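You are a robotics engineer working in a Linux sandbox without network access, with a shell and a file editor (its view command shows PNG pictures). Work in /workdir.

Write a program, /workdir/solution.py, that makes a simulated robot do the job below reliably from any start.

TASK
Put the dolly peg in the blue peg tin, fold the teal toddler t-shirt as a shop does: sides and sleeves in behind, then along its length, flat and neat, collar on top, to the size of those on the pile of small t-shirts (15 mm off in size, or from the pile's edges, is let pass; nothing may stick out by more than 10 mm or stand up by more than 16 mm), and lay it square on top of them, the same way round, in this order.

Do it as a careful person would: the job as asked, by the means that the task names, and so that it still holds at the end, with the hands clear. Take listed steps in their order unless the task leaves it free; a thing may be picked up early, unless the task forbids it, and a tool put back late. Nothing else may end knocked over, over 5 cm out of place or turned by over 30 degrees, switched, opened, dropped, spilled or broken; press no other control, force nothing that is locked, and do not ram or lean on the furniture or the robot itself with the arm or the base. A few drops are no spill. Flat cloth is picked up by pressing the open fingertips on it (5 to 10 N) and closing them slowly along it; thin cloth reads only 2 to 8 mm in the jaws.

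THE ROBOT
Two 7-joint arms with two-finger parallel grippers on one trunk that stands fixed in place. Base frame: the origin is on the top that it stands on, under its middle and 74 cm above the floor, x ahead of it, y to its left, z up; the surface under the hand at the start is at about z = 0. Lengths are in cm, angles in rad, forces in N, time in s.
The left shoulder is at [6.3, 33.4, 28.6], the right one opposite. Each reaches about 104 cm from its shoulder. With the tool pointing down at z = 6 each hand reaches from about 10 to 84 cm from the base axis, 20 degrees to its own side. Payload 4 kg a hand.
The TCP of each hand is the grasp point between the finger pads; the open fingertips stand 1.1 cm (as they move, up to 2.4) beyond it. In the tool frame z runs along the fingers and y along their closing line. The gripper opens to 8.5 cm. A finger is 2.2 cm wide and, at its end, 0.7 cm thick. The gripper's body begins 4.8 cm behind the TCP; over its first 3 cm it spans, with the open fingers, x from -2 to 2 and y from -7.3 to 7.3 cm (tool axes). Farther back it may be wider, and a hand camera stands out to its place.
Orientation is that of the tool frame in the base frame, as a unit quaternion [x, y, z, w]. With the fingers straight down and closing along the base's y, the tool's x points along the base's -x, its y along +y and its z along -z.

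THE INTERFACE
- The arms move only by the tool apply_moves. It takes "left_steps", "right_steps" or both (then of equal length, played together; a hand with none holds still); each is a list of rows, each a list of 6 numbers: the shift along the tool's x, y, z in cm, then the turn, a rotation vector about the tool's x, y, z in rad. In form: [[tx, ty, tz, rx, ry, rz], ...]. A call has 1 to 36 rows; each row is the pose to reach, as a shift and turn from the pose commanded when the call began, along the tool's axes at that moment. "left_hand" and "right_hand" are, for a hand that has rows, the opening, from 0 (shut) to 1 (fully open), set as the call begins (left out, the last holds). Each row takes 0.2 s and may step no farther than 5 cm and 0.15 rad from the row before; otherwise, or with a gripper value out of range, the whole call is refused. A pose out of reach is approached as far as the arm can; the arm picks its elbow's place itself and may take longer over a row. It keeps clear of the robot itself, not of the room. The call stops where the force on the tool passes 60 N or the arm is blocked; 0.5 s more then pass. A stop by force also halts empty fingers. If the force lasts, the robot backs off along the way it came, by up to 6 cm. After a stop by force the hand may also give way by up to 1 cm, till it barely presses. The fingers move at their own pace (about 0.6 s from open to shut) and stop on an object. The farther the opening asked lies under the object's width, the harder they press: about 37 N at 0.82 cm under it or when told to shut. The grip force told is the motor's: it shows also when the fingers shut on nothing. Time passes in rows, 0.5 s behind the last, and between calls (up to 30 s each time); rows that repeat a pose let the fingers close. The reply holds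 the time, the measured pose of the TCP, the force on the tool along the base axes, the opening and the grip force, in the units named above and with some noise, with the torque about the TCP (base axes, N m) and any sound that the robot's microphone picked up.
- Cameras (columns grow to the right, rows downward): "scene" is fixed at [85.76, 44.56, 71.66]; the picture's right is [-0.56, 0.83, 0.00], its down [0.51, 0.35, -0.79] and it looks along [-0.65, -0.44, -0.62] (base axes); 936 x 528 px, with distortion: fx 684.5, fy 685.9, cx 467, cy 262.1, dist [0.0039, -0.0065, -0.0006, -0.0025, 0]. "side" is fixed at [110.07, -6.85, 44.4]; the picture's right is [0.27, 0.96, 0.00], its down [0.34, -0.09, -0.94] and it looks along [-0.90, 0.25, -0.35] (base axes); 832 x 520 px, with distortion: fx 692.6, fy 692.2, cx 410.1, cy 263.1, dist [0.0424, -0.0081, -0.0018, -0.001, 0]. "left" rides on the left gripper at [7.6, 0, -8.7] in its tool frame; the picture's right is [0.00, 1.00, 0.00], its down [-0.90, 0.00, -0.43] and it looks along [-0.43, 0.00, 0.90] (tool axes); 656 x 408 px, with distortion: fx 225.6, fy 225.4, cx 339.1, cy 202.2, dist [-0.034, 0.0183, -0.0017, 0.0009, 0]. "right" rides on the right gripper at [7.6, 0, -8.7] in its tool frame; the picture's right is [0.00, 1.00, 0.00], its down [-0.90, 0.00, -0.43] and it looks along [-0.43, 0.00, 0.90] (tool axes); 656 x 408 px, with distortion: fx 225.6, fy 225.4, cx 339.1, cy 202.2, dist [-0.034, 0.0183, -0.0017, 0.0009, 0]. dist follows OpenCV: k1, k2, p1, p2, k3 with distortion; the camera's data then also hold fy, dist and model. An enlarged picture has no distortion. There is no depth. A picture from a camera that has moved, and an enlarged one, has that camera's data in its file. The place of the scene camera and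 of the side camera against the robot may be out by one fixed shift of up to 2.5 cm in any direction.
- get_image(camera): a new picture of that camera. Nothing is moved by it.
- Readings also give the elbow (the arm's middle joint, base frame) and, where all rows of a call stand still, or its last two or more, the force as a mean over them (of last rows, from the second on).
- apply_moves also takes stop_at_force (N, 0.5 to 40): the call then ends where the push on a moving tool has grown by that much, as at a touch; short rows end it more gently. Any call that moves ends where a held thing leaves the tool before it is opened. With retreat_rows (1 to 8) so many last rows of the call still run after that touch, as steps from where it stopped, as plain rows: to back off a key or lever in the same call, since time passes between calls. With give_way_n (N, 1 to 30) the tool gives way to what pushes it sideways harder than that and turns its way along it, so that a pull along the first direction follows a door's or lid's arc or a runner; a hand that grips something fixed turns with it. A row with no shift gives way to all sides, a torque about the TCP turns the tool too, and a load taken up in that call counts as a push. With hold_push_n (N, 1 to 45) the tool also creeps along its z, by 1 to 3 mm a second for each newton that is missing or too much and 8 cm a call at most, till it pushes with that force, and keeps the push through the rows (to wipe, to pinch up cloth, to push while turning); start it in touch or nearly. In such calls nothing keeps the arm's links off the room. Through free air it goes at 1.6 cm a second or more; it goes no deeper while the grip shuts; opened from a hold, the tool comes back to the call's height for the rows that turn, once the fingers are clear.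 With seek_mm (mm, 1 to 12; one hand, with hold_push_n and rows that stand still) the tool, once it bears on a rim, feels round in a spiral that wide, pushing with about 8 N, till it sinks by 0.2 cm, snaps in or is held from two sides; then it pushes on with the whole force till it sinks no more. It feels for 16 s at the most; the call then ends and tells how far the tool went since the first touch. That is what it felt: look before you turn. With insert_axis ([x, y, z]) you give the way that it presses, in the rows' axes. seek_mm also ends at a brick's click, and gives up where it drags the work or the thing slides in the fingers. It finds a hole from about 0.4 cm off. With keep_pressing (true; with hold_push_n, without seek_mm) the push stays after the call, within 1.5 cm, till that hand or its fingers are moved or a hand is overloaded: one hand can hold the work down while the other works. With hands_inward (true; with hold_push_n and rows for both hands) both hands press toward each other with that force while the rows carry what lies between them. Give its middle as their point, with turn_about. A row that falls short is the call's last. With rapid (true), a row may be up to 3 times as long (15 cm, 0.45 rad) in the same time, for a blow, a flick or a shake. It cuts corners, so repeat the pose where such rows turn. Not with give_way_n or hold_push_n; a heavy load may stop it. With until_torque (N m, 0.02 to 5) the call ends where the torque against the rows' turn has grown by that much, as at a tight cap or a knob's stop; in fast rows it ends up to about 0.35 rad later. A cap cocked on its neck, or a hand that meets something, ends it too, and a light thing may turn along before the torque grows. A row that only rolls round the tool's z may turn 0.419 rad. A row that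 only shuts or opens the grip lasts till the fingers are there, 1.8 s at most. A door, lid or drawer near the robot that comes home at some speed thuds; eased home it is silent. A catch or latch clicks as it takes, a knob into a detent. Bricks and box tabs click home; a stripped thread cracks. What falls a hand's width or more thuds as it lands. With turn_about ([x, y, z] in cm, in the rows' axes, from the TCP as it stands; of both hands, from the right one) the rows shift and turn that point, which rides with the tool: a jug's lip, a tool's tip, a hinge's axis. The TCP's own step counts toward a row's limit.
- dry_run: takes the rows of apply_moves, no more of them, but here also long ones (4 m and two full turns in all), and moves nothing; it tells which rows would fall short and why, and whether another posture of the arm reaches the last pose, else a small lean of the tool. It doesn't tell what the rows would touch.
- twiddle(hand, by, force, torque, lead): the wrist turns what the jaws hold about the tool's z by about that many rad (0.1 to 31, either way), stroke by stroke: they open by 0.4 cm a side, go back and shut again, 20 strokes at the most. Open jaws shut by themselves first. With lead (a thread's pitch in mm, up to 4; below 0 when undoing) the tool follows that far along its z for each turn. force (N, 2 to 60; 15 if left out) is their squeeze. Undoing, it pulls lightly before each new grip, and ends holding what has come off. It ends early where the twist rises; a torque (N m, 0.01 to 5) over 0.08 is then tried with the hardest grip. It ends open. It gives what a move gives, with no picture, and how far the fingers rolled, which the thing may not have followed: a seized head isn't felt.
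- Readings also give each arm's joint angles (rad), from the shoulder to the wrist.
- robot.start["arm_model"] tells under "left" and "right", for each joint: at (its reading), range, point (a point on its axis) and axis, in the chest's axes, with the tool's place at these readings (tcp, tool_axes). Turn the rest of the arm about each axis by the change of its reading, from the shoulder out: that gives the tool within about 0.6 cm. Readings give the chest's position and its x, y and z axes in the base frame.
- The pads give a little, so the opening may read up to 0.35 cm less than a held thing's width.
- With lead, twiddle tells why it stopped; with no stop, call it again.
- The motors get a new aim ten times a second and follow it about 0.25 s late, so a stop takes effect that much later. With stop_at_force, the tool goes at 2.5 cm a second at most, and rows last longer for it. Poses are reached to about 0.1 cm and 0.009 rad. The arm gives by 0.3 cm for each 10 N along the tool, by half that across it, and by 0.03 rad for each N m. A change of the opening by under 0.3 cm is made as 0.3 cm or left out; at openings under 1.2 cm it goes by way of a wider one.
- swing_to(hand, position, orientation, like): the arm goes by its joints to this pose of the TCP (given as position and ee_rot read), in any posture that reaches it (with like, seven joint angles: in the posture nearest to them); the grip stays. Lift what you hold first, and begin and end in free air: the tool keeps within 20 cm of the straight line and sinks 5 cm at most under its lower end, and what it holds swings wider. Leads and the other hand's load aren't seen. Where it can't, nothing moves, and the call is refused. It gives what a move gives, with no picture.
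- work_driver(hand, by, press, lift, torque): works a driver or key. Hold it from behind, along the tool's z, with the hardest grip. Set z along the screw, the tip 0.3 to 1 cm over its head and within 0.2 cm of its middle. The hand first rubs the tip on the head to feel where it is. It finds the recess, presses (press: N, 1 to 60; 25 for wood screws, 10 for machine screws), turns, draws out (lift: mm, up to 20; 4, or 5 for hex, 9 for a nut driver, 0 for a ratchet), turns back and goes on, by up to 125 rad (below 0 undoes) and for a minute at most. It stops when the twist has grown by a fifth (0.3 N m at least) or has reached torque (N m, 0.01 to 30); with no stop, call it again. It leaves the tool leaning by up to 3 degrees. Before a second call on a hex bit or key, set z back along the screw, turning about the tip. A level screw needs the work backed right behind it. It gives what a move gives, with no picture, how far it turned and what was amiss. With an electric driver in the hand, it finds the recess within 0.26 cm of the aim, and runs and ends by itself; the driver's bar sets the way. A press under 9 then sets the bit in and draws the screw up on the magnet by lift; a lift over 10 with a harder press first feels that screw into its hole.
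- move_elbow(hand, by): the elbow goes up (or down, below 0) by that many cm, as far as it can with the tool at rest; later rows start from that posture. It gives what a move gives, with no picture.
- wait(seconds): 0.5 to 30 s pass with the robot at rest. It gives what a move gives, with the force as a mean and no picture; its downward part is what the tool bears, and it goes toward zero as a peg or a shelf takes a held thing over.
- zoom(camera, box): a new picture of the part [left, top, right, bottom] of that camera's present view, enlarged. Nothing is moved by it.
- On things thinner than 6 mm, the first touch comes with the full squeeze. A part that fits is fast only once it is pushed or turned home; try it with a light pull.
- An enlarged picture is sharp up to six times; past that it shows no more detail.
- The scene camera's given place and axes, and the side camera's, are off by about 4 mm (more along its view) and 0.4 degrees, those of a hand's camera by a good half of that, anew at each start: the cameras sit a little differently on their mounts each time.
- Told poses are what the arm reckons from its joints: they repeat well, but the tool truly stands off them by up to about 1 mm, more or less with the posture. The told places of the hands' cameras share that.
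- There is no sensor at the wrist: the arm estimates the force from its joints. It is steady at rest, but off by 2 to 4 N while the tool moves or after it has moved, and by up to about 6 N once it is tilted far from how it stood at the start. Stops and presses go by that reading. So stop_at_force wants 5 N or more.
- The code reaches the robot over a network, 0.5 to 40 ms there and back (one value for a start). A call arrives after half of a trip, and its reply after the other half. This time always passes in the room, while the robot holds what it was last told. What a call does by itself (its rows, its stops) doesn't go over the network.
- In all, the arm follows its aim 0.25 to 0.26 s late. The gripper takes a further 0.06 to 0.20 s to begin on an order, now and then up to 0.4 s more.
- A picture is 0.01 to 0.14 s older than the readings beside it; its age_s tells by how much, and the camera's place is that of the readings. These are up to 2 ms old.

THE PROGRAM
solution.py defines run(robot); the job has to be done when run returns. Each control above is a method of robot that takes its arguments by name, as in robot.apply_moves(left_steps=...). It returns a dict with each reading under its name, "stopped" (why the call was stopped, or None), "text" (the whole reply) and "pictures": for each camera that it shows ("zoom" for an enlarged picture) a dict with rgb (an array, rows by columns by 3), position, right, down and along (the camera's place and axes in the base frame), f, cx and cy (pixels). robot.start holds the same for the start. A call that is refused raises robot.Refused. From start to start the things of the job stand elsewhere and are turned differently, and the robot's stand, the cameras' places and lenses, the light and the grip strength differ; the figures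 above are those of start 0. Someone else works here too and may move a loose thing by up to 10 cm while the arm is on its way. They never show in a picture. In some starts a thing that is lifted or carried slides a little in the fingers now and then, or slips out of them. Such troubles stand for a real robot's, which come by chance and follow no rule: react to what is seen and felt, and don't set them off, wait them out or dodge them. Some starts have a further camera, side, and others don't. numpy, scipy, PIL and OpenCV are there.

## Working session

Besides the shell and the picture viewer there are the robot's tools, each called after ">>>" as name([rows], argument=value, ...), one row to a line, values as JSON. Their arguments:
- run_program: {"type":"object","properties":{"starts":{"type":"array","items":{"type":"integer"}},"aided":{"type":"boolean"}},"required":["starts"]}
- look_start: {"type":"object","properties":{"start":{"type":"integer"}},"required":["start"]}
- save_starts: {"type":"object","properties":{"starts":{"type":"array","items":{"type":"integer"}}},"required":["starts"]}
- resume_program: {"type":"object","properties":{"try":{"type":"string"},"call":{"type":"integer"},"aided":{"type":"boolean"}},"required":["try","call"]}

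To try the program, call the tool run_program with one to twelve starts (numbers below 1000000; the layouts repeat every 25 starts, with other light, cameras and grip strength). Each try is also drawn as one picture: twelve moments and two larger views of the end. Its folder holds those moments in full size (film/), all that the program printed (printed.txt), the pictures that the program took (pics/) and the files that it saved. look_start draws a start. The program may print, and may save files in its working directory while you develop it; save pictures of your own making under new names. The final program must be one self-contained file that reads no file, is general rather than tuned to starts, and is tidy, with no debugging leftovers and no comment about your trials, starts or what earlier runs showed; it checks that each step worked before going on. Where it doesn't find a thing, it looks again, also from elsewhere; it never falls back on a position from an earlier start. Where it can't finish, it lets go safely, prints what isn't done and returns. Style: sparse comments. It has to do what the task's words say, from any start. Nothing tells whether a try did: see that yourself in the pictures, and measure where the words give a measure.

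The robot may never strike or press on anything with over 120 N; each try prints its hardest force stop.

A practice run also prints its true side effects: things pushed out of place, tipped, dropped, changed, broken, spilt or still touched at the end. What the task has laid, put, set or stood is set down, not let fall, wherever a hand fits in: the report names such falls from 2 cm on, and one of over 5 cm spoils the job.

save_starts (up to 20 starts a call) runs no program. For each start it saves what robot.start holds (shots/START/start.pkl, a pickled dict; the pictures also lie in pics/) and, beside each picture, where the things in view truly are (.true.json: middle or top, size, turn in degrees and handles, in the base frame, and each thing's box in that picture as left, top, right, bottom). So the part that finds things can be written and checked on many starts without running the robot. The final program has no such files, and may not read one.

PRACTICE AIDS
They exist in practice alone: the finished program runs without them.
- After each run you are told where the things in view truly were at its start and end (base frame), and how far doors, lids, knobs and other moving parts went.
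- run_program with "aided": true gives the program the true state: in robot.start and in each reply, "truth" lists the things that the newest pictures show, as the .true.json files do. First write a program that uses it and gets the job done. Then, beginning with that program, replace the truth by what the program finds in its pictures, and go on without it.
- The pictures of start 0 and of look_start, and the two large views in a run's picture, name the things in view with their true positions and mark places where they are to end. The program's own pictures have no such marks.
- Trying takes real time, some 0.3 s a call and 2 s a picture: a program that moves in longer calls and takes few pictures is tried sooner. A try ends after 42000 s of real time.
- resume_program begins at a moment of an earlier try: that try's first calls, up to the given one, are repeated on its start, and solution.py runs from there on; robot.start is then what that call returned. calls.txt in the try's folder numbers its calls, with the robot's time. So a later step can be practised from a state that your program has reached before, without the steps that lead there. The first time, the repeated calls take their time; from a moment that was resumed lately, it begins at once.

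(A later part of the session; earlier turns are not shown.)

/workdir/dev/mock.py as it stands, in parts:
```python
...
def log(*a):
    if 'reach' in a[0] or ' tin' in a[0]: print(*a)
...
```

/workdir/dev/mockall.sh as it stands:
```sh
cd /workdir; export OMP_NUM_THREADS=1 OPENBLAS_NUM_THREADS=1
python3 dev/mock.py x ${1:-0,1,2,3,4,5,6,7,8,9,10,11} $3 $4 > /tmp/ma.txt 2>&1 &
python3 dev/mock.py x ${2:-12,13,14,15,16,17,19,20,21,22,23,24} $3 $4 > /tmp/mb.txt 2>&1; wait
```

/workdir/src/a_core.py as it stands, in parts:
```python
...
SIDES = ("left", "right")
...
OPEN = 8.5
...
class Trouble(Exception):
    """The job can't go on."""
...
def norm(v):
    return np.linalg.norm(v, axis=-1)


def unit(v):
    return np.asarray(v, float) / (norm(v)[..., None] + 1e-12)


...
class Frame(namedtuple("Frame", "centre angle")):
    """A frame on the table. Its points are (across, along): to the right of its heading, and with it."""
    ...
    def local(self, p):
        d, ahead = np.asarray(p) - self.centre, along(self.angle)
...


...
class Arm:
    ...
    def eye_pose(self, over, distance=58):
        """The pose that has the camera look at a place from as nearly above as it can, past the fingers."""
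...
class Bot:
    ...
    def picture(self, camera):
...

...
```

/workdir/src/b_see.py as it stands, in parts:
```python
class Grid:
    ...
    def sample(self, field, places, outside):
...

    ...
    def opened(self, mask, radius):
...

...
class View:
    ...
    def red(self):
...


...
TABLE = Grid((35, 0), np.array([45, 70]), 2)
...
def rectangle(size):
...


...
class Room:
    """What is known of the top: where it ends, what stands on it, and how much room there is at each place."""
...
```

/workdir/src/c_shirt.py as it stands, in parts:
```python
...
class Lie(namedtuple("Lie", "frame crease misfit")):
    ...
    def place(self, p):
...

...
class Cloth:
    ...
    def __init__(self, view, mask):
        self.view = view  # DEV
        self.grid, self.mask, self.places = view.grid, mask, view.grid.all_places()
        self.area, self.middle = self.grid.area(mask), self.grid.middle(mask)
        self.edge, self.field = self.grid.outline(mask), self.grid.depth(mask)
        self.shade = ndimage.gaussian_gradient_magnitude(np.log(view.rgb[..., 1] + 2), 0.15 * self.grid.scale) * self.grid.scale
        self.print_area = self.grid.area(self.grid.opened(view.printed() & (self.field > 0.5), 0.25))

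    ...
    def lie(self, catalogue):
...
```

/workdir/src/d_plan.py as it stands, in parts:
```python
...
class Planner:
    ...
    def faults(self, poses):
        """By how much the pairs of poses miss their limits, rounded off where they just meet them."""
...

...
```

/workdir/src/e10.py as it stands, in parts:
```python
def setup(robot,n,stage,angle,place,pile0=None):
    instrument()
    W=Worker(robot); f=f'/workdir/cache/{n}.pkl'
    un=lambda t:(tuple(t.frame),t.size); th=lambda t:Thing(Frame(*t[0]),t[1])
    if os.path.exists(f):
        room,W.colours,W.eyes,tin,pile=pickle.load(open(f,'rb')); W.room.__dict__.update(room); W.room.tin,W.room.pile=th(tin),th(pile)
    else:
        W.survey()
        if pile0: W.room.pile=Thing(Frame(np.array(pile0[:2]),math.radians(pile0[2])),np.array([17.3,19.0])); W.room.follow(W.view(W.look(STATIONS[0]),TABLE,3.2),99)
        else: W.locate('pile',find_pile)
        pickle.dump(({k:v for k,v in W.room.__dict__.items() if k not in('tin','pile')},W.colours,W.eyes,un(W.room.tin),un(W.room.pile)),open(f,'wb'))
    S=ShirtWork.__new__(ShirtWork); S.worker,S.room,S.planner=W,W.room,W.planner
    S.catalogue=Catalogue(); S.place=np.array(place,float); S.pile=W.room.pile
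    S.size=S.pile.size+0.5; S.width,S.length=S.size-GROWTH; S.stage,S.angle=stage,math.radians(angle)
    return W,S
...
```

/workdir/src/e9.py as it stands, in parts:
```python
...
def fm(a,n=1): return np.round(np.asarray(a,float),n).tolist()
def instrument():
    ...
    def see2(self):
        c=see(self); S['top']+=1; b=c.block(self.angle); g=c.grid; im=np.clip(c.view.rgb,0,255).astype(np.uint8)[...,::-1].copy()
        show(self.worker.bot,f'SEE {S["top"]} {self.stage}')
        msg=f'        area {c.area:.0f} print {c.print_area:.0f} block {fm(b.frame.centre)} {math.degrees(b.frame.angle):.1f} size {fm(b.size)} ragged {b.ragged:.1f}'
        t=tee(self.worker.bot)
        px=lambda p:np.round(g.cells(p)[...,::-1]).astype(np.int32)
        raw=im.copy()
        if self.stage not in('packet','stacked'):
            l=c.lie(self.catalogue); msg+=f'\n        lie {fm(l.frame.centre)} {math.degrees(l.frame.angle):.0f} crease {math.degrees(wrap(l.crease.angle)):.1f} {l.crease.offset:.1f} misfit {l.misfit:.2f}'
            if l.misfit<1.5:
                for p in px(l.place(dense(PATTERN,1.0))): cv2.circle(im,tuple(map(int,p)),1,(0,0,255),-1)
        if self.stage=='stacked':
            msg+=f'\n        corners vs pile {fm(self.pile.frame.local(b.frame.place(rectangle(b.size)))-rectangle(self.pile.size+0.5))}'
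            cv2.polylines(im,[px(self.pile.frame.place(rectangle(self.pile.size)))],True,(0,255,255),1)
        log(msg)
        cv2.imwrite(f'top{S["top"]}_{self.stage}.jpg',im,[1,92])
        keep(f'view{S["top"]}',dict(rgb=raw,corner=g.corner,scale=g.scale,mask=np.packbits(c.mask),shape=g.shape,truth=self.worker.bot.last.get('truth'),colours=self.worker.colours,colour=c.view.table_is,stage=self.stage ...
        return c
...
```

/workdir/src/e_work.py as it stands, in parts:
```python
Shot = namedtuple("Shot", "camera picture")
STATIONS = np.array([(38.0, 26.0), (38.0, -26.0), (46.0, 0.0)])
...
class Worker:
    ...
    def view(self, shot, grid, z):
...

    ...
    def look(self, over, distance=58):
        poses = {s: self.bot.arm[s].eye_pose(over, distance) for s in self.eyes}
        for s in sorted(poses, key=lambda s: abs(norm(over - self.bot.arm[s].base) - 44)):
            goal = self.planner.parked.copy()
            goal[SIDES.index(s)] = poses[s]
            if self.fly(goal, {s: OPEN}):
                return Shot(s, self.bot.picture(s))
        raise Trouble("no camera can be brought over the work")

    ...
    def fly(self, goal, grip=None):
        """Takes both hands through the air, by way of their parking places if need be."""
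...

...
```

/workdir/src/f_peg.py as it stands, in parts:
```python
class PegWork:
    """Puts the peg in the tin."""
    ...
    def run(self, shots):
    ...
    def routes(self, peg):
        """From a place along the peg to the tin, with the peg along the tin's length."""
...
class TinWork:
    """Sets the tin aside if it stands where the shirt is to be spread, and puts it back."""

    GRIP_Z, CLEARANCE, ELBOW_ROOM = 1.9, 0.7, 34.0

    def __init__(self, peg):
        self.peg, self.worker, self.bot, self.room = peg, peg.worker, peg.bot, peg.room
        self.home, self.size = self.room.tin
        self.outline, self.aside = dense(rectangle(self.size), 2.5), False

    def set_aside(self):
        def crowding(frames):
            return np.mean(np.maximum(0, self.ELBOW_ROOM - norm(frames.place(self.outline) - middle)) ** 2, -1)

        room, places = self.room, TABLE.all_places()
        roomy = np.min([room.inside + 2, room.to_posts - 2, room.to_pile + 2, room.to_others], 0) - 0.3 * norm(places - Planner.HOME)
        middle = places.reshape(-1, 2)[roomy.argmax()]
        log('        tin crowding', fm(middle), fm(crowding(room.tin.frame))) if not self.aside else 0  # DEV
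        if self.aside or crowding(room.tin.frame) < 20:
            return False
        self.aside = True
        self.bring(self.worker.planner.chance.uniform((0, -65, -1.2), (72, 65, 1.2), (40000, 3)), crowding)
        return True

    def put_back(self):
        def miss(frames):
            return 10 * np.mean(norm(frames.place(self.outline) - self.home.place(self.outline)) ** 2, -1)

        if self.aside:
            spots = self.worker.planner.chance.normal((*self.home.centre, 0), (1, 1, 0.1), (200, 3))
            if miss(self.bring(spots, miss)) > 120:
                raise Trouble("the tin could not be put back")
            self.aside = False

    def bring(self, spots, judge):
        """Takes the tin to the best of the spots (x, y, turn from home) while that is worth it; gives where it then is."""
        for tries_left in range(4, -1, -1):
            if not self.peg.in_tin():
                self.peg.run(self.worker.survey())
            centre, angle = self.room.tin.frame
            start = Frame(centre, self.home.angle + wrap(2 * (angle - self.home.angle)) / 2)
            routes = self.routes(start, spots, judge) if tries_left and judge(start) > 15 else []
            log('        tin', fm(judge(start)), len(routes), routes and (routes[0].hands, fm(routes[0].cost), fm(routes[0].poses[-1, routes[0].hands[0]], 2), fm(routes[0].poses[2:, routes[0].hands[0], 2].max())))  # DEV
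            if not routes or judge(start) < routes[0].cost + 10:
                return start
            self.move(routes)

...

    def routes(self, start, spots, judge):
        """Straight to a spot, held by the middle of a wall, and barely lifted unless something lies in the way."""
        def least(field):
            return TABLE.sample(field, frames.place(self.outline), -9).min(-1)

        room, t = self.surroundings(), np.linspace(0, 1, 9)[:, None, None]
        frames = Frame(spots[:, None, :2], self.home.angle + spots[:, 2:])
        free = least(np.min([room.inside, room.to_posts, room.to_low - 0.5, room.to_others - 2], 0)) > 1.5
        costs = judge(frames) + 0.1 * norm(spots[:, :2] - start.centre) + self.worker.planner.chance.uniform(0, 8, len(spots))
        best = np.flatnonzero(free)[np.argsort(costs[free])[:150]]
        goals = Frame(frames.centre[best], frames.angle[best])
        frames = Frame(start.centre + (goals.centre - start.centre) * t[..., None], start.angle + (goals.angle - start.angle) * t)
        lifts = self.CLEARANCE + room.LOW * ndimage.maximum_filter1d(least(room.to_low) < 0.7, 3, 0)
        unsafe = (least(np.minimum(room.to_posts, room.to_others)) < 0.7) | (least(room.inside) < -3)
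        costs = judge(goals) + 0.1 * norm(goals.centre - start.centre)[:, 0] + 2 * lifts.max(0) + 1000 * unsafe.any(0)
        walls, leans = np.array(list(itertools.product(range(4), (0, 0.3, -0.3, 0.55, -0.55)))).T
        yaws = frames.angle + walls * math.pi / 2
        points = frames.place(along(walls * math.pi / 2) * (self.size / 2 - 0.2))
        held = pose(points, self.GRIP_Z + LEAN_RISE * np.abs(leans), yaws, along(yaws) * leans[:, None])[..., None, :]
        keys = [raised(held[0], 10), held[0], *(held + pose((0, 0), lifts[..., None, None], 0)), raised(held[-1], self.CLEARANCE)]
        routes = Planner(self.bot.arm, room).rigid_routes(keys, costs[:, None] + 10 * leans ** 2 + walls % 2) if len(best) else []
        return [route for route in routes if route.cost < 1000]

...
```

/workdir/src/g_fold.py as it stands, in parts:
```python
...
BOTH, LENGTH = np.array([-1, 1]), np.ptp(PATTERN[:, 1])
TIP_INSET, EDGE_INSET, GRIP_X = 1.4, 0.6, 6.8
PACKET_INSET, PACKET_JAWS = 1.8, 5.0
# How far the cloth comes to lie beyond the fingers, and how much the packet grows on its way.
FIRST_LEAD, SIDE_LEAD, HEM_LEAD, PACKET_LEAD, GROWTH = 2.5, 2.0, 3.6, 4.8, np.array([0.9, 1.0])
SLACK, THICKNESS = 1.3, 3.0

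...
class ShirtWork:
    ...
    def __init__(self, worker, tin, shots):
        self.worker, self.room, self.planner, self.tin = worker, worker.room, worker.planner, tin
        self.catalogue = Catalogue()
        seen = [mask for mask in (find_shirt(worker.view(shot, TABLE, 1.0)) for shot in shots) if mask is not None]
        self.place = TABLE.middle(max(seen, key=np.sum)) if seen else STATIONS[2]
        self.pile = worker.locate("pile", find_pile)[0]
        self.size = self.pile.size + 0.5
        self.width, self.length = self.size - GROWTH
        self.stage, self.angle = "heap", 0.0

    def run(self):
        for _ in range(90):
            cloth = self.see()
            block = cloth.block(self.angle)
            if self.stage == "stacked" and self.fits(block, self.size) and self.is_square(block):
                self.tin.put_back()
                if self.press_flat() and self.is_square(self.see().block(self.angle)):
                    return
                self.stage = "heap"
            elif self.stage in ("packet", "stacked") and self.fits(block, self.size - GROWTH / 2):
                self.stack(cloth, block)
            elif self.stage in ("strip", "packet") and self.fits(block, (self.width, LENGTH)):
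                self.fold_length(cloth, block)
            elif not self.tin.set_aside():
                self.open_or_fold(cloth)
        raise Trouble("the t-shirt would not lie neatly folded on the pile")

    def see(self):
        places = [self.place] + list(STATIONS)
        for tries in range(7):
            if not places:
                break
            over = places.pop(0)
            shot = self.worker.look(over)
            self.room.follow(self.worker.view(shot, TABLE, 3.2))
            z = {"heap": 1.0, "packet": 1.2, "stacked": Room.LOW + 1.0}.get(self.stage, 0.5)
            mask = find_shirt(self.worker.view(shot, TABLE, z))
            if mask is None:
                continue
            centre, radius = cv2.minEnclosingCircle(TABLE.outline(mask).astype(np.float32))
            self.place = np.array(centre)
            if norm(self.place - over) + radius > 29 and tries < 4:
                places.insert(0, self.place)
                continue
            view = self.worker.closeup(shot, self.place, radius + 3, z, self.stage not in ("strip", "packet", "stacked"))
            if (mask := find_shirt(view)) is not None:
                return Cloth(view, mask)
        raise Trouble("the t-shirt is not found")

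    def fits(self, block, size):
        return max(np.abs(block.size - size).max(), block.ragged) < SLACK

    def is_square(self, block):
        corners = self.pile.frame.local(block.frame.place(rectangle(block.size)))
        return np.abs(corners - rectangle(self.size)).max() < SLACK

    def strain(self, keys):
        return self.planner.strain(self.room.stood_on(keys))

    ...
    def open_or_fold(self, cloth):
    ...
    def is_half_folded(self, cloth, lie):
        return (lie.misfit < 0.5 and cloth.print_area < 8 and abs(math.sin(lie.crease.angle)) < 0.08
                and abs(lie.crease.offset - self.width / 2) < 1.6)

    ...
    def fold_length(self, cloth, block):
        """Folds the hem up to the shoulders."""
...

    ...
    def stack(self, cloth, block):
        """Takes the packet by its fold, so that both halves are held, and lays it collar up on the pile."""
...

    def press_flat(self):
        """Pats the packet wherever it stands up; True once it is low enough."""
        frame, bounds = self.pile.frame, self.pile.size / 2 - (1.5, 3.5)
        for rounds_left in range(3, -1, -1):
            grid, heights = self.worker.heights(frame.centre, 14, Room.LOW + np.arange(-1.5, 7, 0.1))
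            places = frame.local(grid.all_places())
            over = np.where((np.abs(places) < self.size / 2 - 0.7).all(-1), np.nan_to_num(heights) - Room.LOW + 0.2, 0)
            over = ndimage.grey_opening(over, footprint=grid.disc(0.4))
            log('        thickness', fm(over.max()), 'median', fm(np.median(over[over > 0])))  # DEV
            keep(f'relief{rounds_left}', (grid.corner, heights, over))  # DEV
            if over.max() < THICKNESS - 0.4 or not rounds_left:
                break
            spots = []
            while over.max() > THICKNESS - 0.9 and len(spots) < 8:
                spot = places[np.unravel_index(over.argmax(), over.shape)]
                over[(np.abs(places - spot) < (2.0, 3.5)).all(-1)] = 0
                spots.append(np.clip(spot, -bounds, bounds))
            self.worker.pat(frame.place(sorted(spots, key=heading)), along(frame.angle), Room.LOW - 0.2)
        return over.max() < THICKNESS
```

View /workdir/v/s.jpg

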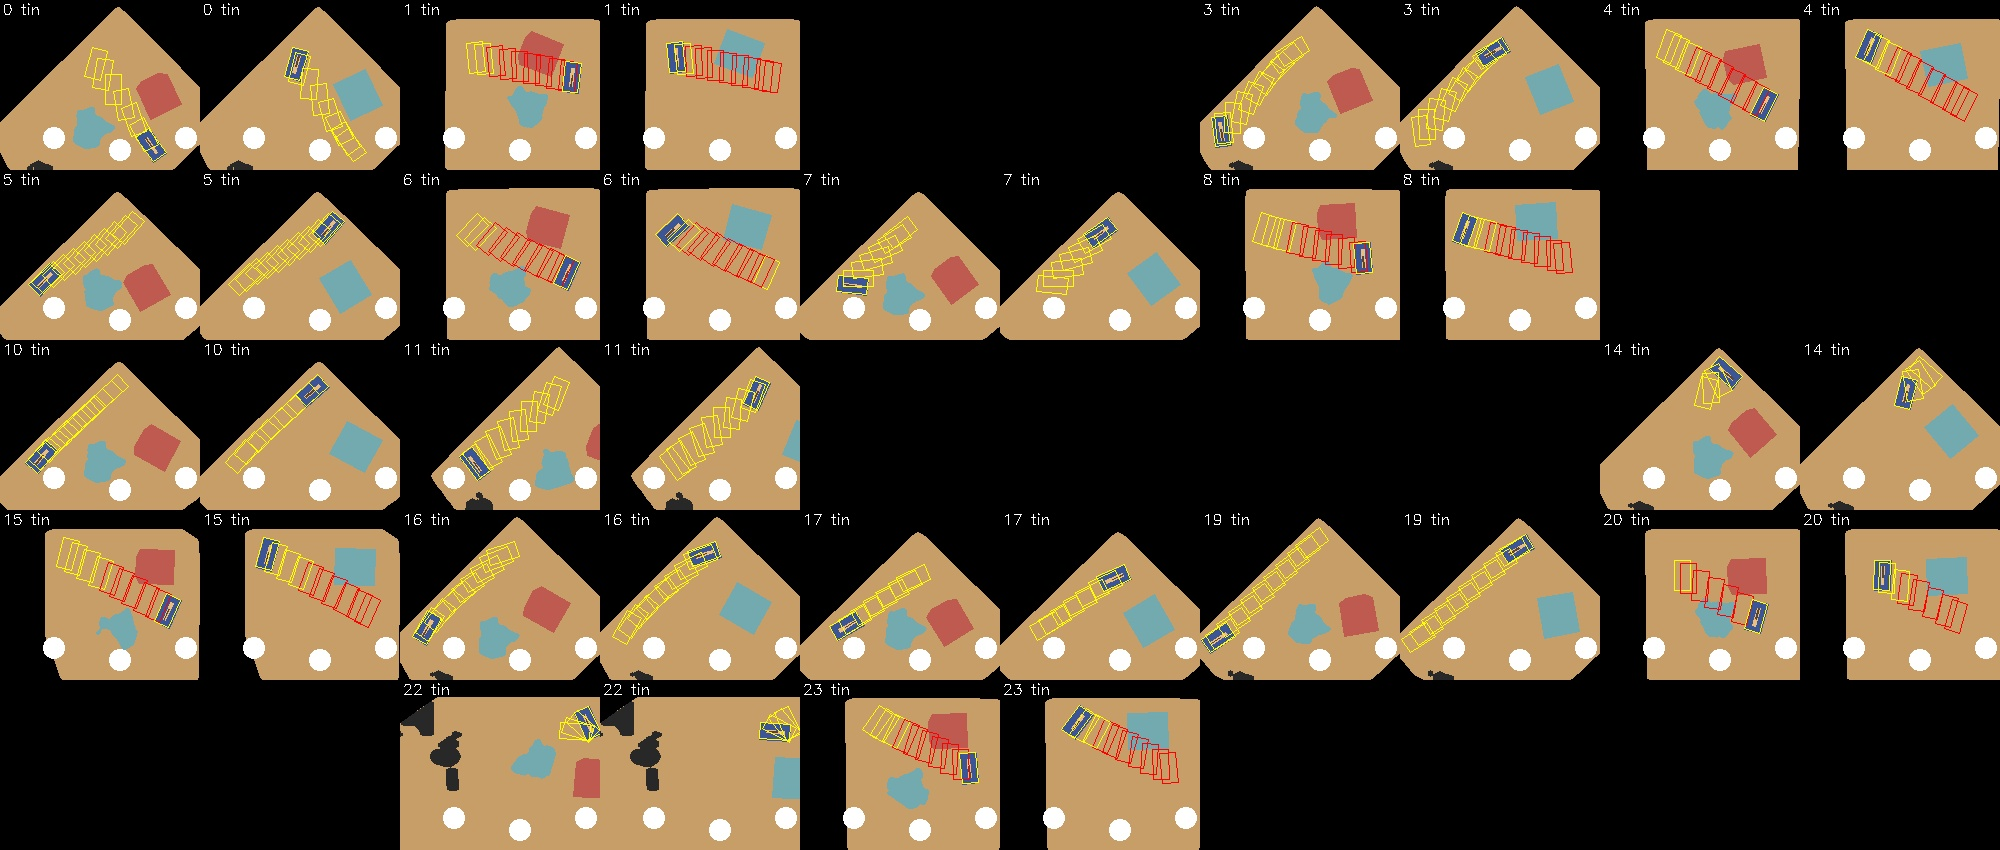

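```bash
cd /workdir && python3 - <<'E'
def sub(f,a,b,n=1):
    s=open(f).read(); assert a in s,(f,a); open(f,'w').write(s.replace(a,b,n))
f='src/f_peg.py'
sub(f,"""            return np.mean(np.maximum(0, self.ELBOW_ROOM - norm(frames.place(self.outline) - middle)) ** 2, -1)
""","""            near = self.ELBOW_ROOM - norm(frames.place(self.outline) - middle)
            return np.mean(np.maximum(0, near) ** 2 + 0.4 * np.maximum(0, near + 14), -1)
""")
sub(f,"ELBOW_ROOM = 1.9, 0.7, 34.0","ELBOW_ROOM = 1.9, 0.7, 33.0")
sub(f,"crowding(room.tin.frame) < 20","crowding(room.tin.frame) < 60")
sub(f,"(40000, 3)), crowding)","(40000, 3)), crowding, 1.8)")
sub(f,"self.bring(spots, miss))","self.bring(spots, miss, -1.0))")
sub(f,"def bring(self, spots, judge):","def bring(self, spots, judge, margin):")
sub(f,"self.routes(start, spots, judge) if","self.routes(start, spots, judge, margin) if")
sub(f,"def routes(self, start, spots, judge):","def routes(self, start, spots, judge, margin):")
sub(f,"free = least(np.min([room.inside, room.to_posts, room.to_low - 0.5, room.to_others - 2], 0)) > 1.5","free = least(np.min([room.inside, room.to_posts - 1, room.to_low - 1, room.to_others - 2], 0)) > margin")
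sub(f,"+ 2 * lifts.max(0) + 1000","+ 10 * np.ptp(lifts, axis=0) + 1000")
sub(f,"self.worker.planner.chance.uniform(0, 8, len(spots))","self.worker.planner.chance.exponential(40, len(spots))")
sub(f,"""        best = np.flatnonzero(free)[np.argsort(costs[free])[:150]]
        goals = Frame(frames.centre[best], frames.angle[best])
        frames = Frame(start.centre + (goals.centre - start.centre) * t[..., None], start.angle + (goals.angle - start.angle) * t)
""","""        goals = Frame(frames.centre[free], frames.angle[free])
        frames = Frame(start.centre + (goals.centre - start.centre) * t[..., None], start.angle + (goals.angle - start.angle) * t)
""")
s=open(f).read()
a=s.index("        costs = judge(frames) + 0.1"); b=s.index("\n",a)+1; s=s[:a]+s[b:]
s=s.replace("""        walls, leans = np.array""","""        best = np.argsort(costs + self.worker.planner.chance.uniform(0, 30, len(costs)))[:200]
        frames, lifts, costs = Frame(frames.centre[:, best], frames.angle[:, best]), lifts[:, best], costs[best]
        walls, leans = np.array""").replace("10 * np.ptp(lifts, axis=0)","10 * lifts.max(0)")
open(f,'w').write(s)
f='src/e_work.py'
sub(f,'''        poses = {s: self.bot.arm[s].eye_pose(over, distance) for s in self.eyes}
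        for s in sorted(poses, key=lambda s: abs(norm(over - self.bot.arm[s].base) - 44)):
            goal = self.planner.parked.copy()
            goal[SIDES.index(s)] = poses[s]
            if self.fly(goal, {s: OPEN}):
                return Shot(s, self.bot.picture(s))
''','''        """A picture from above a place, or from as near to that as a camera gets."""
        eyes = sorted(self.eyes, key=lambda s: abs(norm(over - self.bot.arm[s].base) - 44))
        for aside, s in itertools.product((0, 6, 12, 20), eyes):
            goal = self.planner.parked.copy()
            goal[SIDES.index(s)] = self.bot.arm[s].eye_pose(over + aside * unit(STATIONS[2] - over), distance)
            if self.planner.faults(goal).max() < 2 and self.fly(goal, {s: OPEN}):
                return Shot(s, self.bot.picture(s))
''')
f='src/g_fold.py'
sub(f,"FIRST_LEAD, SIDE_LEAD, HEM_LEAD, PACKET_LEAD, GROWTH = 2.5, 2.0, 3.6, 4.8, np.array([0.9, 1.0])\nSLACK, THICKNESS = 1.3, 3.0",
"FIRST_LEAD, SIDE_LEAD, HEM_LEAD, PACKET_LEAD, GROWTH = 2.5, 2.0, 2.0, 4.8, np.array([0.9, 1.4])\nTOLERANCE, THICKNESS = 1.5, 3.1")
sub(f,"self.size = self.pile.size + 0.5","self.size = self.pile.size + (0.7, 1.1)")
s=open(f).read()
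a=s.index("    def run(self):"); b=s.index("    def see(self):")
s=s[:a]+'''    def run(self):
        """Starts afresh from whatever turns out badly, and grows less strict as the rounds go by."""
        for slack in np.interp(np.arange(110), (0, 30, 80, 100), (1.25, TOLERANCE - 0.05, TOLERANCE, 3)):
            cloth = self.see()
            block = cloth.block(self.angle)
            log('        slack', fm(slack, 2), 'flaws', fm([self.flaw(block, z) for z in (self.size, self.size - GROWTH, (self.width, LENGTH))]), 'offset', fm(self.offset(cloth, block)))  # DEV
            if self.stage == "pressed" and (miss := max(self.flaw(block, self.size), self.offset(cloth, block))) < slack:
                if miss > TOLERANCE:
                    break
                return
            if self.stage == "stacked" and max(self.flaw(block, self.size), self.offset(cloth, block)) < slack + 0.5:
                self.tin.put_back()
                self.stage = "pressed" if self.press_flat() < THICKNESS + slack - 1.25 else "heap"
            elif self.stage in ("packet", *ON_PILE) and self.flaw(block, self.size - GROWTH * (self.stage == "packet")) < slack:
                self.stack(cloth, block)
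            elif self.stage in ("strip", "packet") and self.flaw(block, (self.width, LENGTH)) < slack:
                self.fold_length(cloth, block)
            elif not self.tin.set_aside():
                self.open_or_fold(cloth)
        raise Trouble("the t-shirt would not lie neatly enough")

'''+s[b:]
a=s.index("    def fits(self"); b=s.index("    def strain(self")
s=s[:a]+'''    def flaw(self, block, size):
        """How far the block is from being a clean rectangle of that size."""
        return max(np.abs(block.size - size).max(), 1.4 * block.ragged)

    def offset(self, cloth, block):
        """How far the block is from the pile's edges, going by where the pile was and by what shows of it."""
        corners = self.pile.frame.local(block.frame.place(rectangle(block.size)))
        shows = cloth.field[cloth.red & (TABLE.sample(self.room.inside, cloth.places, 0) > 1)]
        return max(np.abs(corners - rectangle(self.size)).max(), -shows.min(initial=0) - 1.5)

'''+s[b:]
s=s.replace('''z = {"heap": 1.0, "packet": 1.2, "stacked": Room.LOW + 1.0}.get(self.stage, 0.5)''','''z = Room.LOW + 1.0 if self.stage in ON_PILE else {"heap": 1.0, "packet": 1.2}.get(self.stage, 0.5)''')
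s=s.replace('''self.stage not in ("strip", "packet", "stacked"))''','''self.stage not in ("strip", "packet", *ON_PILE))''')
s=s.replace('''TIP_INSET, EDGE_INSET''','''ON_PILE = ("stacked", "pressed")\nTIP_INSET, EDGE_INSET''',1)
s=s.replace("abs(lie.crease.offset - self.width / 2) < 1.6","abs(lie.crease.offset - self.width / 2) < 1.5")
s=s.replace('''"""Pats the packet wherever it stands up; True once it is low enough."""''','''"""Pats the packet wherever it stands up, and gives its thickness."""''')
s=s.replace("return over.max() < THICKNESS\n","return over.max()\n").replace("if over.max() < THICKNESS - 0.4 or","if over.max() < THICKNESS - 0.5 or").replace("THICKNESS - 0.9 and","THICKNESS - 1 and")
open(f,'w').write(s)
sub('src/c_shirt.py','''        self.print_area =''','''        self.red = self.grid.opened(view.red(), 0.4)
        self.print_area =''')
f='src/e9.py'
sub(f,"if self.stage not in('packet','stacked'):","if self.stage not in('packet','stacked','pressed'):")
sub(f,"if self.stage=='stacked':","if self.stage in ON_PILE:")
sub(f,"rectangle(self.pile.size+0.5))","rectangle(self.size))")
sub(f,"rectangle(self.pile.size)))]","rectangle(self.size)))]")
sub('src/e10.py',"S.size=S.pile.size+0.5;","S.tin=TinWork(PegWork(W)); S.size=S.pile.size+(0.7,1.1);")
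E
grep -n "return over.max" src/g_fold.py; sh dev/mockall.sh 0,1,5,19,8 7,20,11,17,15 nopeg; cat /tmp/ma.txt /tmp/mb.txt | grep -v crowding | cut -c1-170; python3 -c "
import cv2,numpy as np
cv2.imwrite('v/s.jpg',np.vstack([cv2.imread(f'v/m{n}.png') for n in (0,1,5,19,8,7,20,11,17,15)]))"
```

```text
306:        return over.max()
layout 0
        tin 399.2 5490 ((0,), 14.8, [4.64, -18.54, 2.6, 3.9, 0.0, 0.0], 2.6)
   tin gripped at [-3.9 -0. ]
   tin at [  2.  -15.7] 3.9
        tin 2.8 0 []
  kite      0.6 (ground 0 own 2 later 0) at [61. -1.]  351 hands (0,) pinch lean [0.09] max [0.21] end [0.] 7.8s
  hung      0.1 (ground 1 own 0 later 0) at [23. 13.]  157 hands (0, 1) pinch lean [0.   0.01] max [0.04 0.1 ] end [0.01 0.  ] 8.1s
  cuffs     0.0 (ground 1 own 0 later 0) at [24. 13.]  152 hands (0, 1) pinch lean [0. 0.] max [0.08 0.  ] end [0. 0.] 7.6s
  open      0.1 (ground 1 own 0 later 0) at [36.  5.]  149 hands (1, 0) pinch lean [0. 0.] max [0.25 0.25] end [0.25 0.25] 7.7s
  side      0.1 (ground 1 own 0 later 3) at [36.  9.]  150 hands (1, 0) pinch lean [0. 0.] max [0.7 0.7] end [0.7 0.7] 18.7s
  strip     0.1  at [35.  9.]  150 hands (1, 0) pinch lean [0. 0.] max [0.65 0.7 ] end [0.65 0.7 ] 0.5s
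  packet    4.3  at [35.  9.]  150 hands (1, 0) pinch lean [0.11 0.1 ] max [0.71 1.1 ] end [0.71 0.97] 0.3s
  stacked   1.4  at [ 28. -19.]   25 hands (1, 0) pinch lean [0.12 0.1 ] max [0.17 0.44] end [0.14 0.43] 0.5s
        tin 24484.0 400 ((0,), 13.1, [49.8, 9.54, 2.6, 1.29, 0.0, 0.0], 2.6)
   tin gripped at [ 0.  -7.4]
   tin at [42.7 11.6] 2.86
        tin 0.2 0 []
0 done calls 218 sim 311 cpu 54
layout 1
        tin 154.6 7398 ((0,), 29.6, [55.36, 31.03, 2.6, 2.79, 0.0, 0.0], 2.6)
   tin gripped at [-3.9 -0. ]
   tin at [54.  27.4] -0.35
        tin 21.6 5709 ((0,), 28.6, [55.36, 31.03, 2.6, 2.79, 0.0, 0.0], 2.6)
  kite      0.1 (ground 0 own 0 later 0) at [38. 26.]   75 hands (1,) pinch lean [0.01] max [0.22] end [0.] 9.0s
  hung      0.0 (ground 1 own 0 later 0) at [39. -2.]  315 hands (1, 0) pinch lean [0. 0.] max [0.04 0.  ] end [0.04 0.  ] 7.5s
  cuffs     0.0 (ground 1 own 0 later 0) at [40. -0.]  314 hands (1, 0) pinch lean [0. 0.] max [0. 0.] end [0. 0.] 7.0s
  open      0.1 (ground 1 own 0 later 0) at [30. 11.]  207 hands (0, 1) pinch lean [0.06 0.  ] max [0.25 0.25] end [0.24 0.24] 7.9s
  side      1.4 (ground 2 own 1 later 2) at [29. 14.]  204 hands (0, 1) pinch lean [0.02 0.21] max [0.7 0.7] end [0.69 0.7 ] 19.2s
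  strip     0.8  at [29. 14.]  204 hands (0, 1) pinch lean [0. 0.] max [0.75 0.42] end [0.72 0.39] 0.6s
  packet    5.6  at [28. 14.]  204 hands (1, 0) pinch lean [0.   0.03] max [0.47 0.34] end [0.42 0.29] 0.4s
  stacked   1.1  at [ 48. -10.]   69 hands (1, 0) pinch lean [0.28 0.11] max [0.28 0.19] end [0.1  0.14] 0.5s
        tin 1051.5 6631 ((0,), 9.0, [45.94, 25.49, 2.6, 3.22, 0.0, 0.0], 2.6)
   tin gripped at [-3.9 -0. ]
   tin at [46.3 21.6] 0.08
        tin 1.0 0 []
1 done calls 219 sim 286 cpu 55
layout 5
        tin 593.9 7695 ((1,), 14.9, [22.48, 34.63, 2.6, 3.92, 0.0, 0.0], 2.6)
   tin gripped at [-0.   7.4]
   tin at [17.3 39.9] -0.8
        tin 1.5 0 []
  kite      0.1 (ground 0 own 0 later 0) at [ 35. -23.]  272 hands (0,) pinch lean [0.01] max [0.22] end [0.] 8.2s
  hung      0.1 (ground 1 own 0 later 0) at [43. 16.]   43 hands (0, 1) pinch lean [0. 0.] max [0.18 0.  ] end [0.1 0. ] 8.9s
  cuffs     0.8 (ground 1 own 1 later 0) at [45. 16.]   46 hands (1, 0) pinch lean [0.   0.28] max [0.   0.28] end [0.   0.05] 8.3s
  open      0.5 (ground 4 own 0 later 1) at [34.  0.]  298 hands (0, 1) pinch lean [0. 0.] max [0.56 0.25] end [0.25 0.25] 9.1s
  side      0.7 (ground 2 own 0 later 3) at [32.  2.]  294 hands (0, 1) pinch lean [0.   0.16] max [0.7 0.7] end [0.7 0.7] 22.4s
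  strip     0.5  at [32.  2.]  294 hands (0, 1) pinch lean [0. 0.] max [0.73 0.53] end [0.73 0.47] 0.8s
  packet    1.3  at [33.  1.]  294 hands (0, 1) pinch lean [0.1  0.12] max [0.34 0.76] end [0.31 0.76] 0.5s
  stacked   2.7  at [ 17. -13.]   31 hands (1, 0) pinch lean [0.02 0.02] max [0.29 0.3 ] end [0.29 0.1 ] 0.6s
        tin 27858.8 1603 ((1,), 14.6, [43.45, -7.65, 2.76, 2.46, -0.23, 0.19], 2.8)
   tin gripped at [3.9 0. ]
   tin at [45.9 -4.6] -0.7
        tin 0.2 0 []
5 done calls 218 sim 322 cpu 63
layout 19
  kite      0.1 (ground 0 own 0 later 0) at [ 42. -22.]  284 hands (0,) pinch lean [0.01] max [0.23] end [0.] 5.7s
  hung      0.4 (ground 1 own 0 later 0) at [31. -8.]  257 hands (0, 1) pinch lean [0. 0.] max [0.08 0.47] end [0.03 0.  ] 9.5s
  cuffs     0.7 (ground 1 own 1 later 0) at [31. -6.]  280 hands (1, 0) pinch lean [0.19 0.  ] max [0.26 0.21] end [0.03 0.  ] 8.8s
  open      0.2 (ground 1 own 0 later 0) at [28. 11.]  229 hands (0, 1) pinch lean [0. 0.] max [0.26 0.2 ] end [0.25 0.13] 9.1s
  side      0.4 (ground 1 own 0 later 3) at [28. 12.]  227 hands (0, 1) pinch lean [0.12 0.01] max [0.7 0.7] end [0.7 0.7] 22.9s
  strip     0.2  at [28. 12.]  227 hands (0, 1) pinch lean [0. 0.] max [0.59 0.69] end [0.59 0.69] 0.7s
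  packet    4.1  at [28. 11.]  227 hands (1, 0) pinch lean [0.11 0.11] max [0.44 0.34] end [0.4  0.27] 0.4s
  stacked   1.1  at [ 22. -19.]   10 hands (1, 0) pinch lean [0.23 0.05] max [0.34 0.16] end [0.34 0.12] 0.6s
19 done calls 164 sim 235 cpu 59
layout 8
        tin 207.7 3513 ((0,), 39.7, [60.7, 26.19, 2.6, 1.73, 0.0, 0.0], 2.6)
   tin gripped at [-3.9  0. ]
   tin at [56.9 25.6] -1.42
        tin 31.5 3073 ((0,), 38.5, [60.7, 26.19, 2.6, 1.73, 0.0, 0.0], 2.6)
  kite      0.1 (ground 0 own 0 later 0) at [35. 25.]   79 hands (1,) pinch lean [0.01] max [0.23] end [0.] 12.1s
  hung      0.1 (ground 1 own 0 later 0) at [37. -1.]  308 hands (1, 0) pinch lean [0. 0.] max [0.06 0.01] end [0.06 0.  ] 9.5s
  cuffs     0.1 (ground 1 own 0 later 0) at [38. -1.]  307 hands (1, 0) pinch lean [0.08 0.03] max [0.08 0.03] end [0.03 0.  ] 8.4s
  open      0.1 (ground 1 own 0 later 0) at [28.  8.]  220 hands (0, 1) pinch lean [0.03 0.  ] max [0.25 0.24] end [0.25 0.23] 8.9s
  side      0.3 (ground 1 own 0 later 2) at [34. 11.]  213 hands (0, 1) pinch lean [0. 0.] max [0.72 0.66] end [0.71 0.66] 22.9s
  strip     0.1  at [34. 11.]  213 hands (0, 1) pinch lean [0.   0.05] max [0.7 0.7] end [0.7 0.7] 0.7s
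  packet    4.5  at [34. 10.]  213 hands (1, 0) pinch lean [0.14 0.08] max [0.68 0.57] end [0.68 0.48] 0.4s
  stacked   0.6  at [49. -8.]   94 hands (1, 0) pinch lean [0.12 0.09] max [0.14 0.23] end [0.09 0.15] 0.6s
        tin 1949.5 4975 ((0,), 8.7, [46.33, 31.24, 2.6, 2.81, 0.0, 0.0], 2.6)
   tin gripped at [-3.9 -0. ]
   tin at [45.1 27.6] -0.33
        tin 0.5 0 []
8 done calls 220 sim 291 cpu 67
layout 7
        tin 559.1 7343 ((0,), 16.2, [15.2, 42.55, 2.9, 3.98, -0.37, -0.41], 2.9)
   tin gripped at [0.  7.4]
   tin at [ 9.7 47.5] -0.73
        tin 0.1 0 []
  kite      0.5 (ground 0 own 1 later 0) at [57.  0.]  350 hands (1,) pinch lean [0.08] max [0.21] end [0.] 7.8s
  hung      0.1 (ground 1 own 0 later 1) at [44. 15.]   45 hands (0, 1) pinch lean [0. 0.] max [0.14 0.05] end [0.08 0.  ] 8.6s
  cuffs     0.8 (ground 1 own 1 later 0) at [25. -6.]  227 hands (1, 0) pinch lean [0.   0.23] max [0.3  0.23] end [0.   0.08] 8.0s
  open      0.2 (ground 3 own 0 later 0) at [27.  9.]  226 hands (1, 0) pinch lean [0. 0.] max [0.24 0.26] end [0.22 0.25] 7.9s
  side      0.4 (ground 5 own 0 later 4) at [35.  5.]  295 hands (0, 1) pinch lean [0. 0.] max [0.74 0.63] end [0.73 0.63] 18.5s
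  strip     0.3  at [35.  5.]  296 hands (0, 1) pinch lean [0.14 0.  ] max [0.7  0.69] end [0.7  0.69] 0.6s
  packet    1.2  at [35.  5.]  296 hands (0, 1) pinch lean [0.1  0.12] max [0.37 0.77] end [0.34 0.77] 0.4s
  stacked   0.8  at [ 21. -17.]   36 hands (1, 0) pinch lean [0.02 0.03] max [0.24 0.25] end [0.24 0.02] 0.5s
        tin 25783.2 400 ((0,), 16.6, [48.12, 3.64, 2.9, 3.79, -0.44, -0.33], 2.9)
   tin gripped at [0.  7.4]
   tin at [43.7  9.6] -0.92
        tin 0.5 0 []
7 done calls 218 sim 324 cpu 55
layout 20
        tin 650.6 4247 ((1,), 22.0, [4.32, 20.64, 2.6, 2.39, 0.0, 0.0], 2.6)
   tin gripped at [ 3.8 -0. ]
   tin at [ 1.7 17.9] 2.39
        tin 10.9 0 []
  kite      0.1 (ground 0 own 0 later 0) at [59. 13.]   15 hands (1,) pinch lean [0.] max [0.19] end [0.03] 7.1s
  hung      0.0 (ground 1 own 0 later 0) at [39. -1.]  298 hands (1, 0) pinch lean [0. 0.] max [0.02 0.  ] end [0. 0.] 7.1s
  cuffs     0.1 (ground 1 own 0 later 0) at [37. -3.]  290 hands (1, 0) pinch lean [0. 0.] max [0.16 0.11] end [0.01 0.  ] 6.9s
  open      0.1 (ground 1 own 0 later 1) at [31. 10.]  196 hands (0, 1) pinch lean [0. 0.] max [0.25 0.25] end [0.25 0.25] 7.5s
  side      0.8 (ground 2 own 1 later 2) at [34.  9.]  210 hands (0, 1) pinch lean [0.03 0.14] max [0.72 0.67] end [0.71 0.67] 18.7s
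  strip     0.3  at [34.  9.]  210 hands (0, 1) pinch lean [0.   0.01] max [0.7  0.59] end [0.7  0.48] 0.6s
  packet    4.8  at [34.  9.]  210 hands (1, 0) pinch lean [0.1  0.12] max [0.66 0.58] end [0.66 0.49] 0.4s
  stacked   0.5  at [ 42. -13.]   92 hands (1, 0) pinch lean [0.11 0.11] max [0.13 0.17] end [0.11 0.13] 0.5s
        tin 16587.7 3160 ((1,), 11.9, [42.43, 14.86, 2.6, 6.32, 0.0, 0.0], 2.6)
   tin gripped at [-3.8 -0. ]
   tin at [42.3 18.7] 3.17
        tin 0.8 0 []
20 done calls 217 sim 306 cpu 52
layout 11
        tin 232.8 5008 ((1,), 15.8, [15.29, 19.37, 2.6, 3.8, 0.0, 0.0], 2.6)
   tin gripped at [ 3.9 -0. ]
   tin at [12.9 22.4] 0.66
        tin 3.4 0 []
  kite      0.1 (ground 0 own 0 later 0) at [ 57. -13.]  328 hands (0,) pinch lean [0.] max [0.21] end [0.01] 7.3s
  hung      0.0 (ground 0 own 0 later 0) at [41.  4.]   46 hands (0, 1) pinch lean [0. 0.] max [0.02 0.  ] end [0.02 0.  ] 8.4s
  cuffs     0.0 (ground 0 own 0 later 0) at [43.  5.]   45 hands (1, 0) pinch lean [0. 0.] max [0.   0.01] end [0.   0.01] 8.7s
  open      0.1 (ground 1 own 0 later 0) at [28. -7.]  150 hands (0, 1) pinch lean [0. 0.] max [0.25 0.25] end [0.25 0.25] 9.1s
  side      0.9 (ground 1 own 0 later 5) at [ 32. -10.]   49 hands (1, 0) pinch lean [0.   0.02] max [0.78 0.66] end [0.78 0.66] 22.0s
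  strip     0.7  at [ 32. -10.]   49 hands (1, 0) pinch lean [0.17 0.  ] max [0.71 0.63] end [0.71 0.63] 0.7s
  packet    1.1  at [32. -9.]   49 hands (0, 1) pinch lean [0.02 0.26] max [0.75 0.53] end [0.74 0.51] 0.4s
  stacked   3.1  at [ 23. -44.]   68 hands (0, 1) pinch lean [0.12 0.1 ] max [0.67 0.58] end [0.64 0.29] 0.6s
        tin 29634.1 4183 ((1,), 12.7, [46.85, -22.2, 2.6, 2.77, 0.0, 0.0], 2.6)
   tin gripped at [ 3.9 -0. ]
   tin at [ 48.3 -18.6] -0.38
        tin 0.2 0 []
11 done calls 220 sim 329 cpu 61
layout 17
        tin 710.2 7196 ((1,), 14.2, [22.2, 39.64, 2.76, 5.44, -0.2, 0.22], 2.8)
   tin gripped at [3.9 0. ]
   tin at [19.3 37.1] 2.3
        tin 2.3 0 []
  kite      0.1 (ground 0 own 0 later 0) at [55. -1.]  345 hands (1,) pinch lean [0.01] max [0.21] end [0.] 8.9s
  hung      0.3 (ground 2 own 0 later 0) at [24. -5.]  223 hands (0, 1) pinch lean [0.05 0.  ] max [0.12 0.27] end [0.08 0.  ] 9.3s
  cuffs     0.0 (ground 1 own 0 later 0) at [47. 15.]   44 hands (0, 1) pinch lean [0. 0.] max [0.05 0.  ] end [0.02 0.  ] 8.5s
  open      0.1 (ground 4 own 0 later 1) at [28.  9.]  225 hands (0, 1) pinch lean [0. 0.] max [0.25 0.23] end [0.25 0.21] 8.8s
  side      0.6 (ground 5 own 0 later 4) at [35.  5.]  294 hands (0, 1) pinch lean [0.08 0.01] max [0.73 0.61] end [0.73 0.59] 22.1s
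  strip     0.3  at [35.  5.]  294 hands (0, 1) pinch lean [0.14 0.  ] max [0.7  0.69] end [0.7  0.69] 0.7s
  packet    1.2  at [35.  4.]  294 hands (0, 1) pinch lean [0.1  0.12] max [0.36 0.77] end [0.34 0.77] 0.5s
  stacked   0.7  at [ 19. -15.]   31 hands (1, 0) pinch lean [0.1  0.11] max [0.28 0.18] end [0.28 0.12] 0.7s
        tin 16344.5 3344 ((1,), 12.4, [37.32, 1.16, 2.76, 1.99, -0.12, 0.27], 2.8)
   tin gripped at [-3.9  0. ]
   tin at [40.9  2.7] 1.99
        tin 0.5 0 []
17 done calls 216 sim 323 cpu 63
layout 15
        tin 89.3 3647 ((0,), 41.7, [60.64, 26.45, 2.6, 1.79, 0.0, 0.0], 2.6)
   tin gripped at [-3.9 -0. ]
   tin at [56.9 25.6] -1.35
        tin 34.3 3409 ((0,), 41.3, [60.64, 26.45, 2.6, 1.79, 0.0, 0.0], 2.6)
  kite      0.1 (ground 0 own 0 later 0) at [59. 10.]   17 hands (1,) pinch lean [0.01] max [0.21] end [0.] 10.9s
  hung      0.0 (ground 0 own 0 later 0) at [41. -5.]  300 hands (1, 0) pinch lean [0. 0.] max [0.04 0.  ] end [0.04 0.  ] 8.8s
  cuffs     0.1 (ground 0 own 0 later 0) at [38. -6.]  294 hands (1, 0) pinch lean [0. 0.] max [0.07 0.02] end [0.07 0.  ] 8.2s
  open      0.0 (ground 0 own 0 later 0) at [33.  7.]  199 hands (0, 1) pinch lean [0. 0.] max [0.25 0.25] end [0.24 0.25] 8.4s
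  side      0.2 (ground 1 own 0 later 2) at [34.  6.]  206 hands (0, 1) pinch lean [0.01 0.  ] max [0.71 0.67] end [0.7  0.67] 20.8s
  strip     0.0  at [34.  6.]  206 hands (0, 1) pinch lean [0. 0.] max [0.7 0.7] end [0.7 0.7] 0.6s
  packet    4.4  at [33.  6.]  206 hands (1, 0) pinch lean [0.1  0.12] max [0.62 0.53] end [0.62 0.29] 0.4s
  stacked   0.5  at [ 46. -17.]   89 hands (1, 0) pinch lean [0.1  0.12] max [0.12 0.17] end [0.11 0.13] 0.6s
        tin 691.9 5284 ((0,), 7.6, [53.37, 29.61, 2.6, 2.9, 0.0, 0.0], 2.6)
   tin gripped at [-3.9 -0. ]
   tin at [52.5 25.9] -0.24
        tin 0.2 0 []
15 done calls 214 sim 293 cpu 62
```

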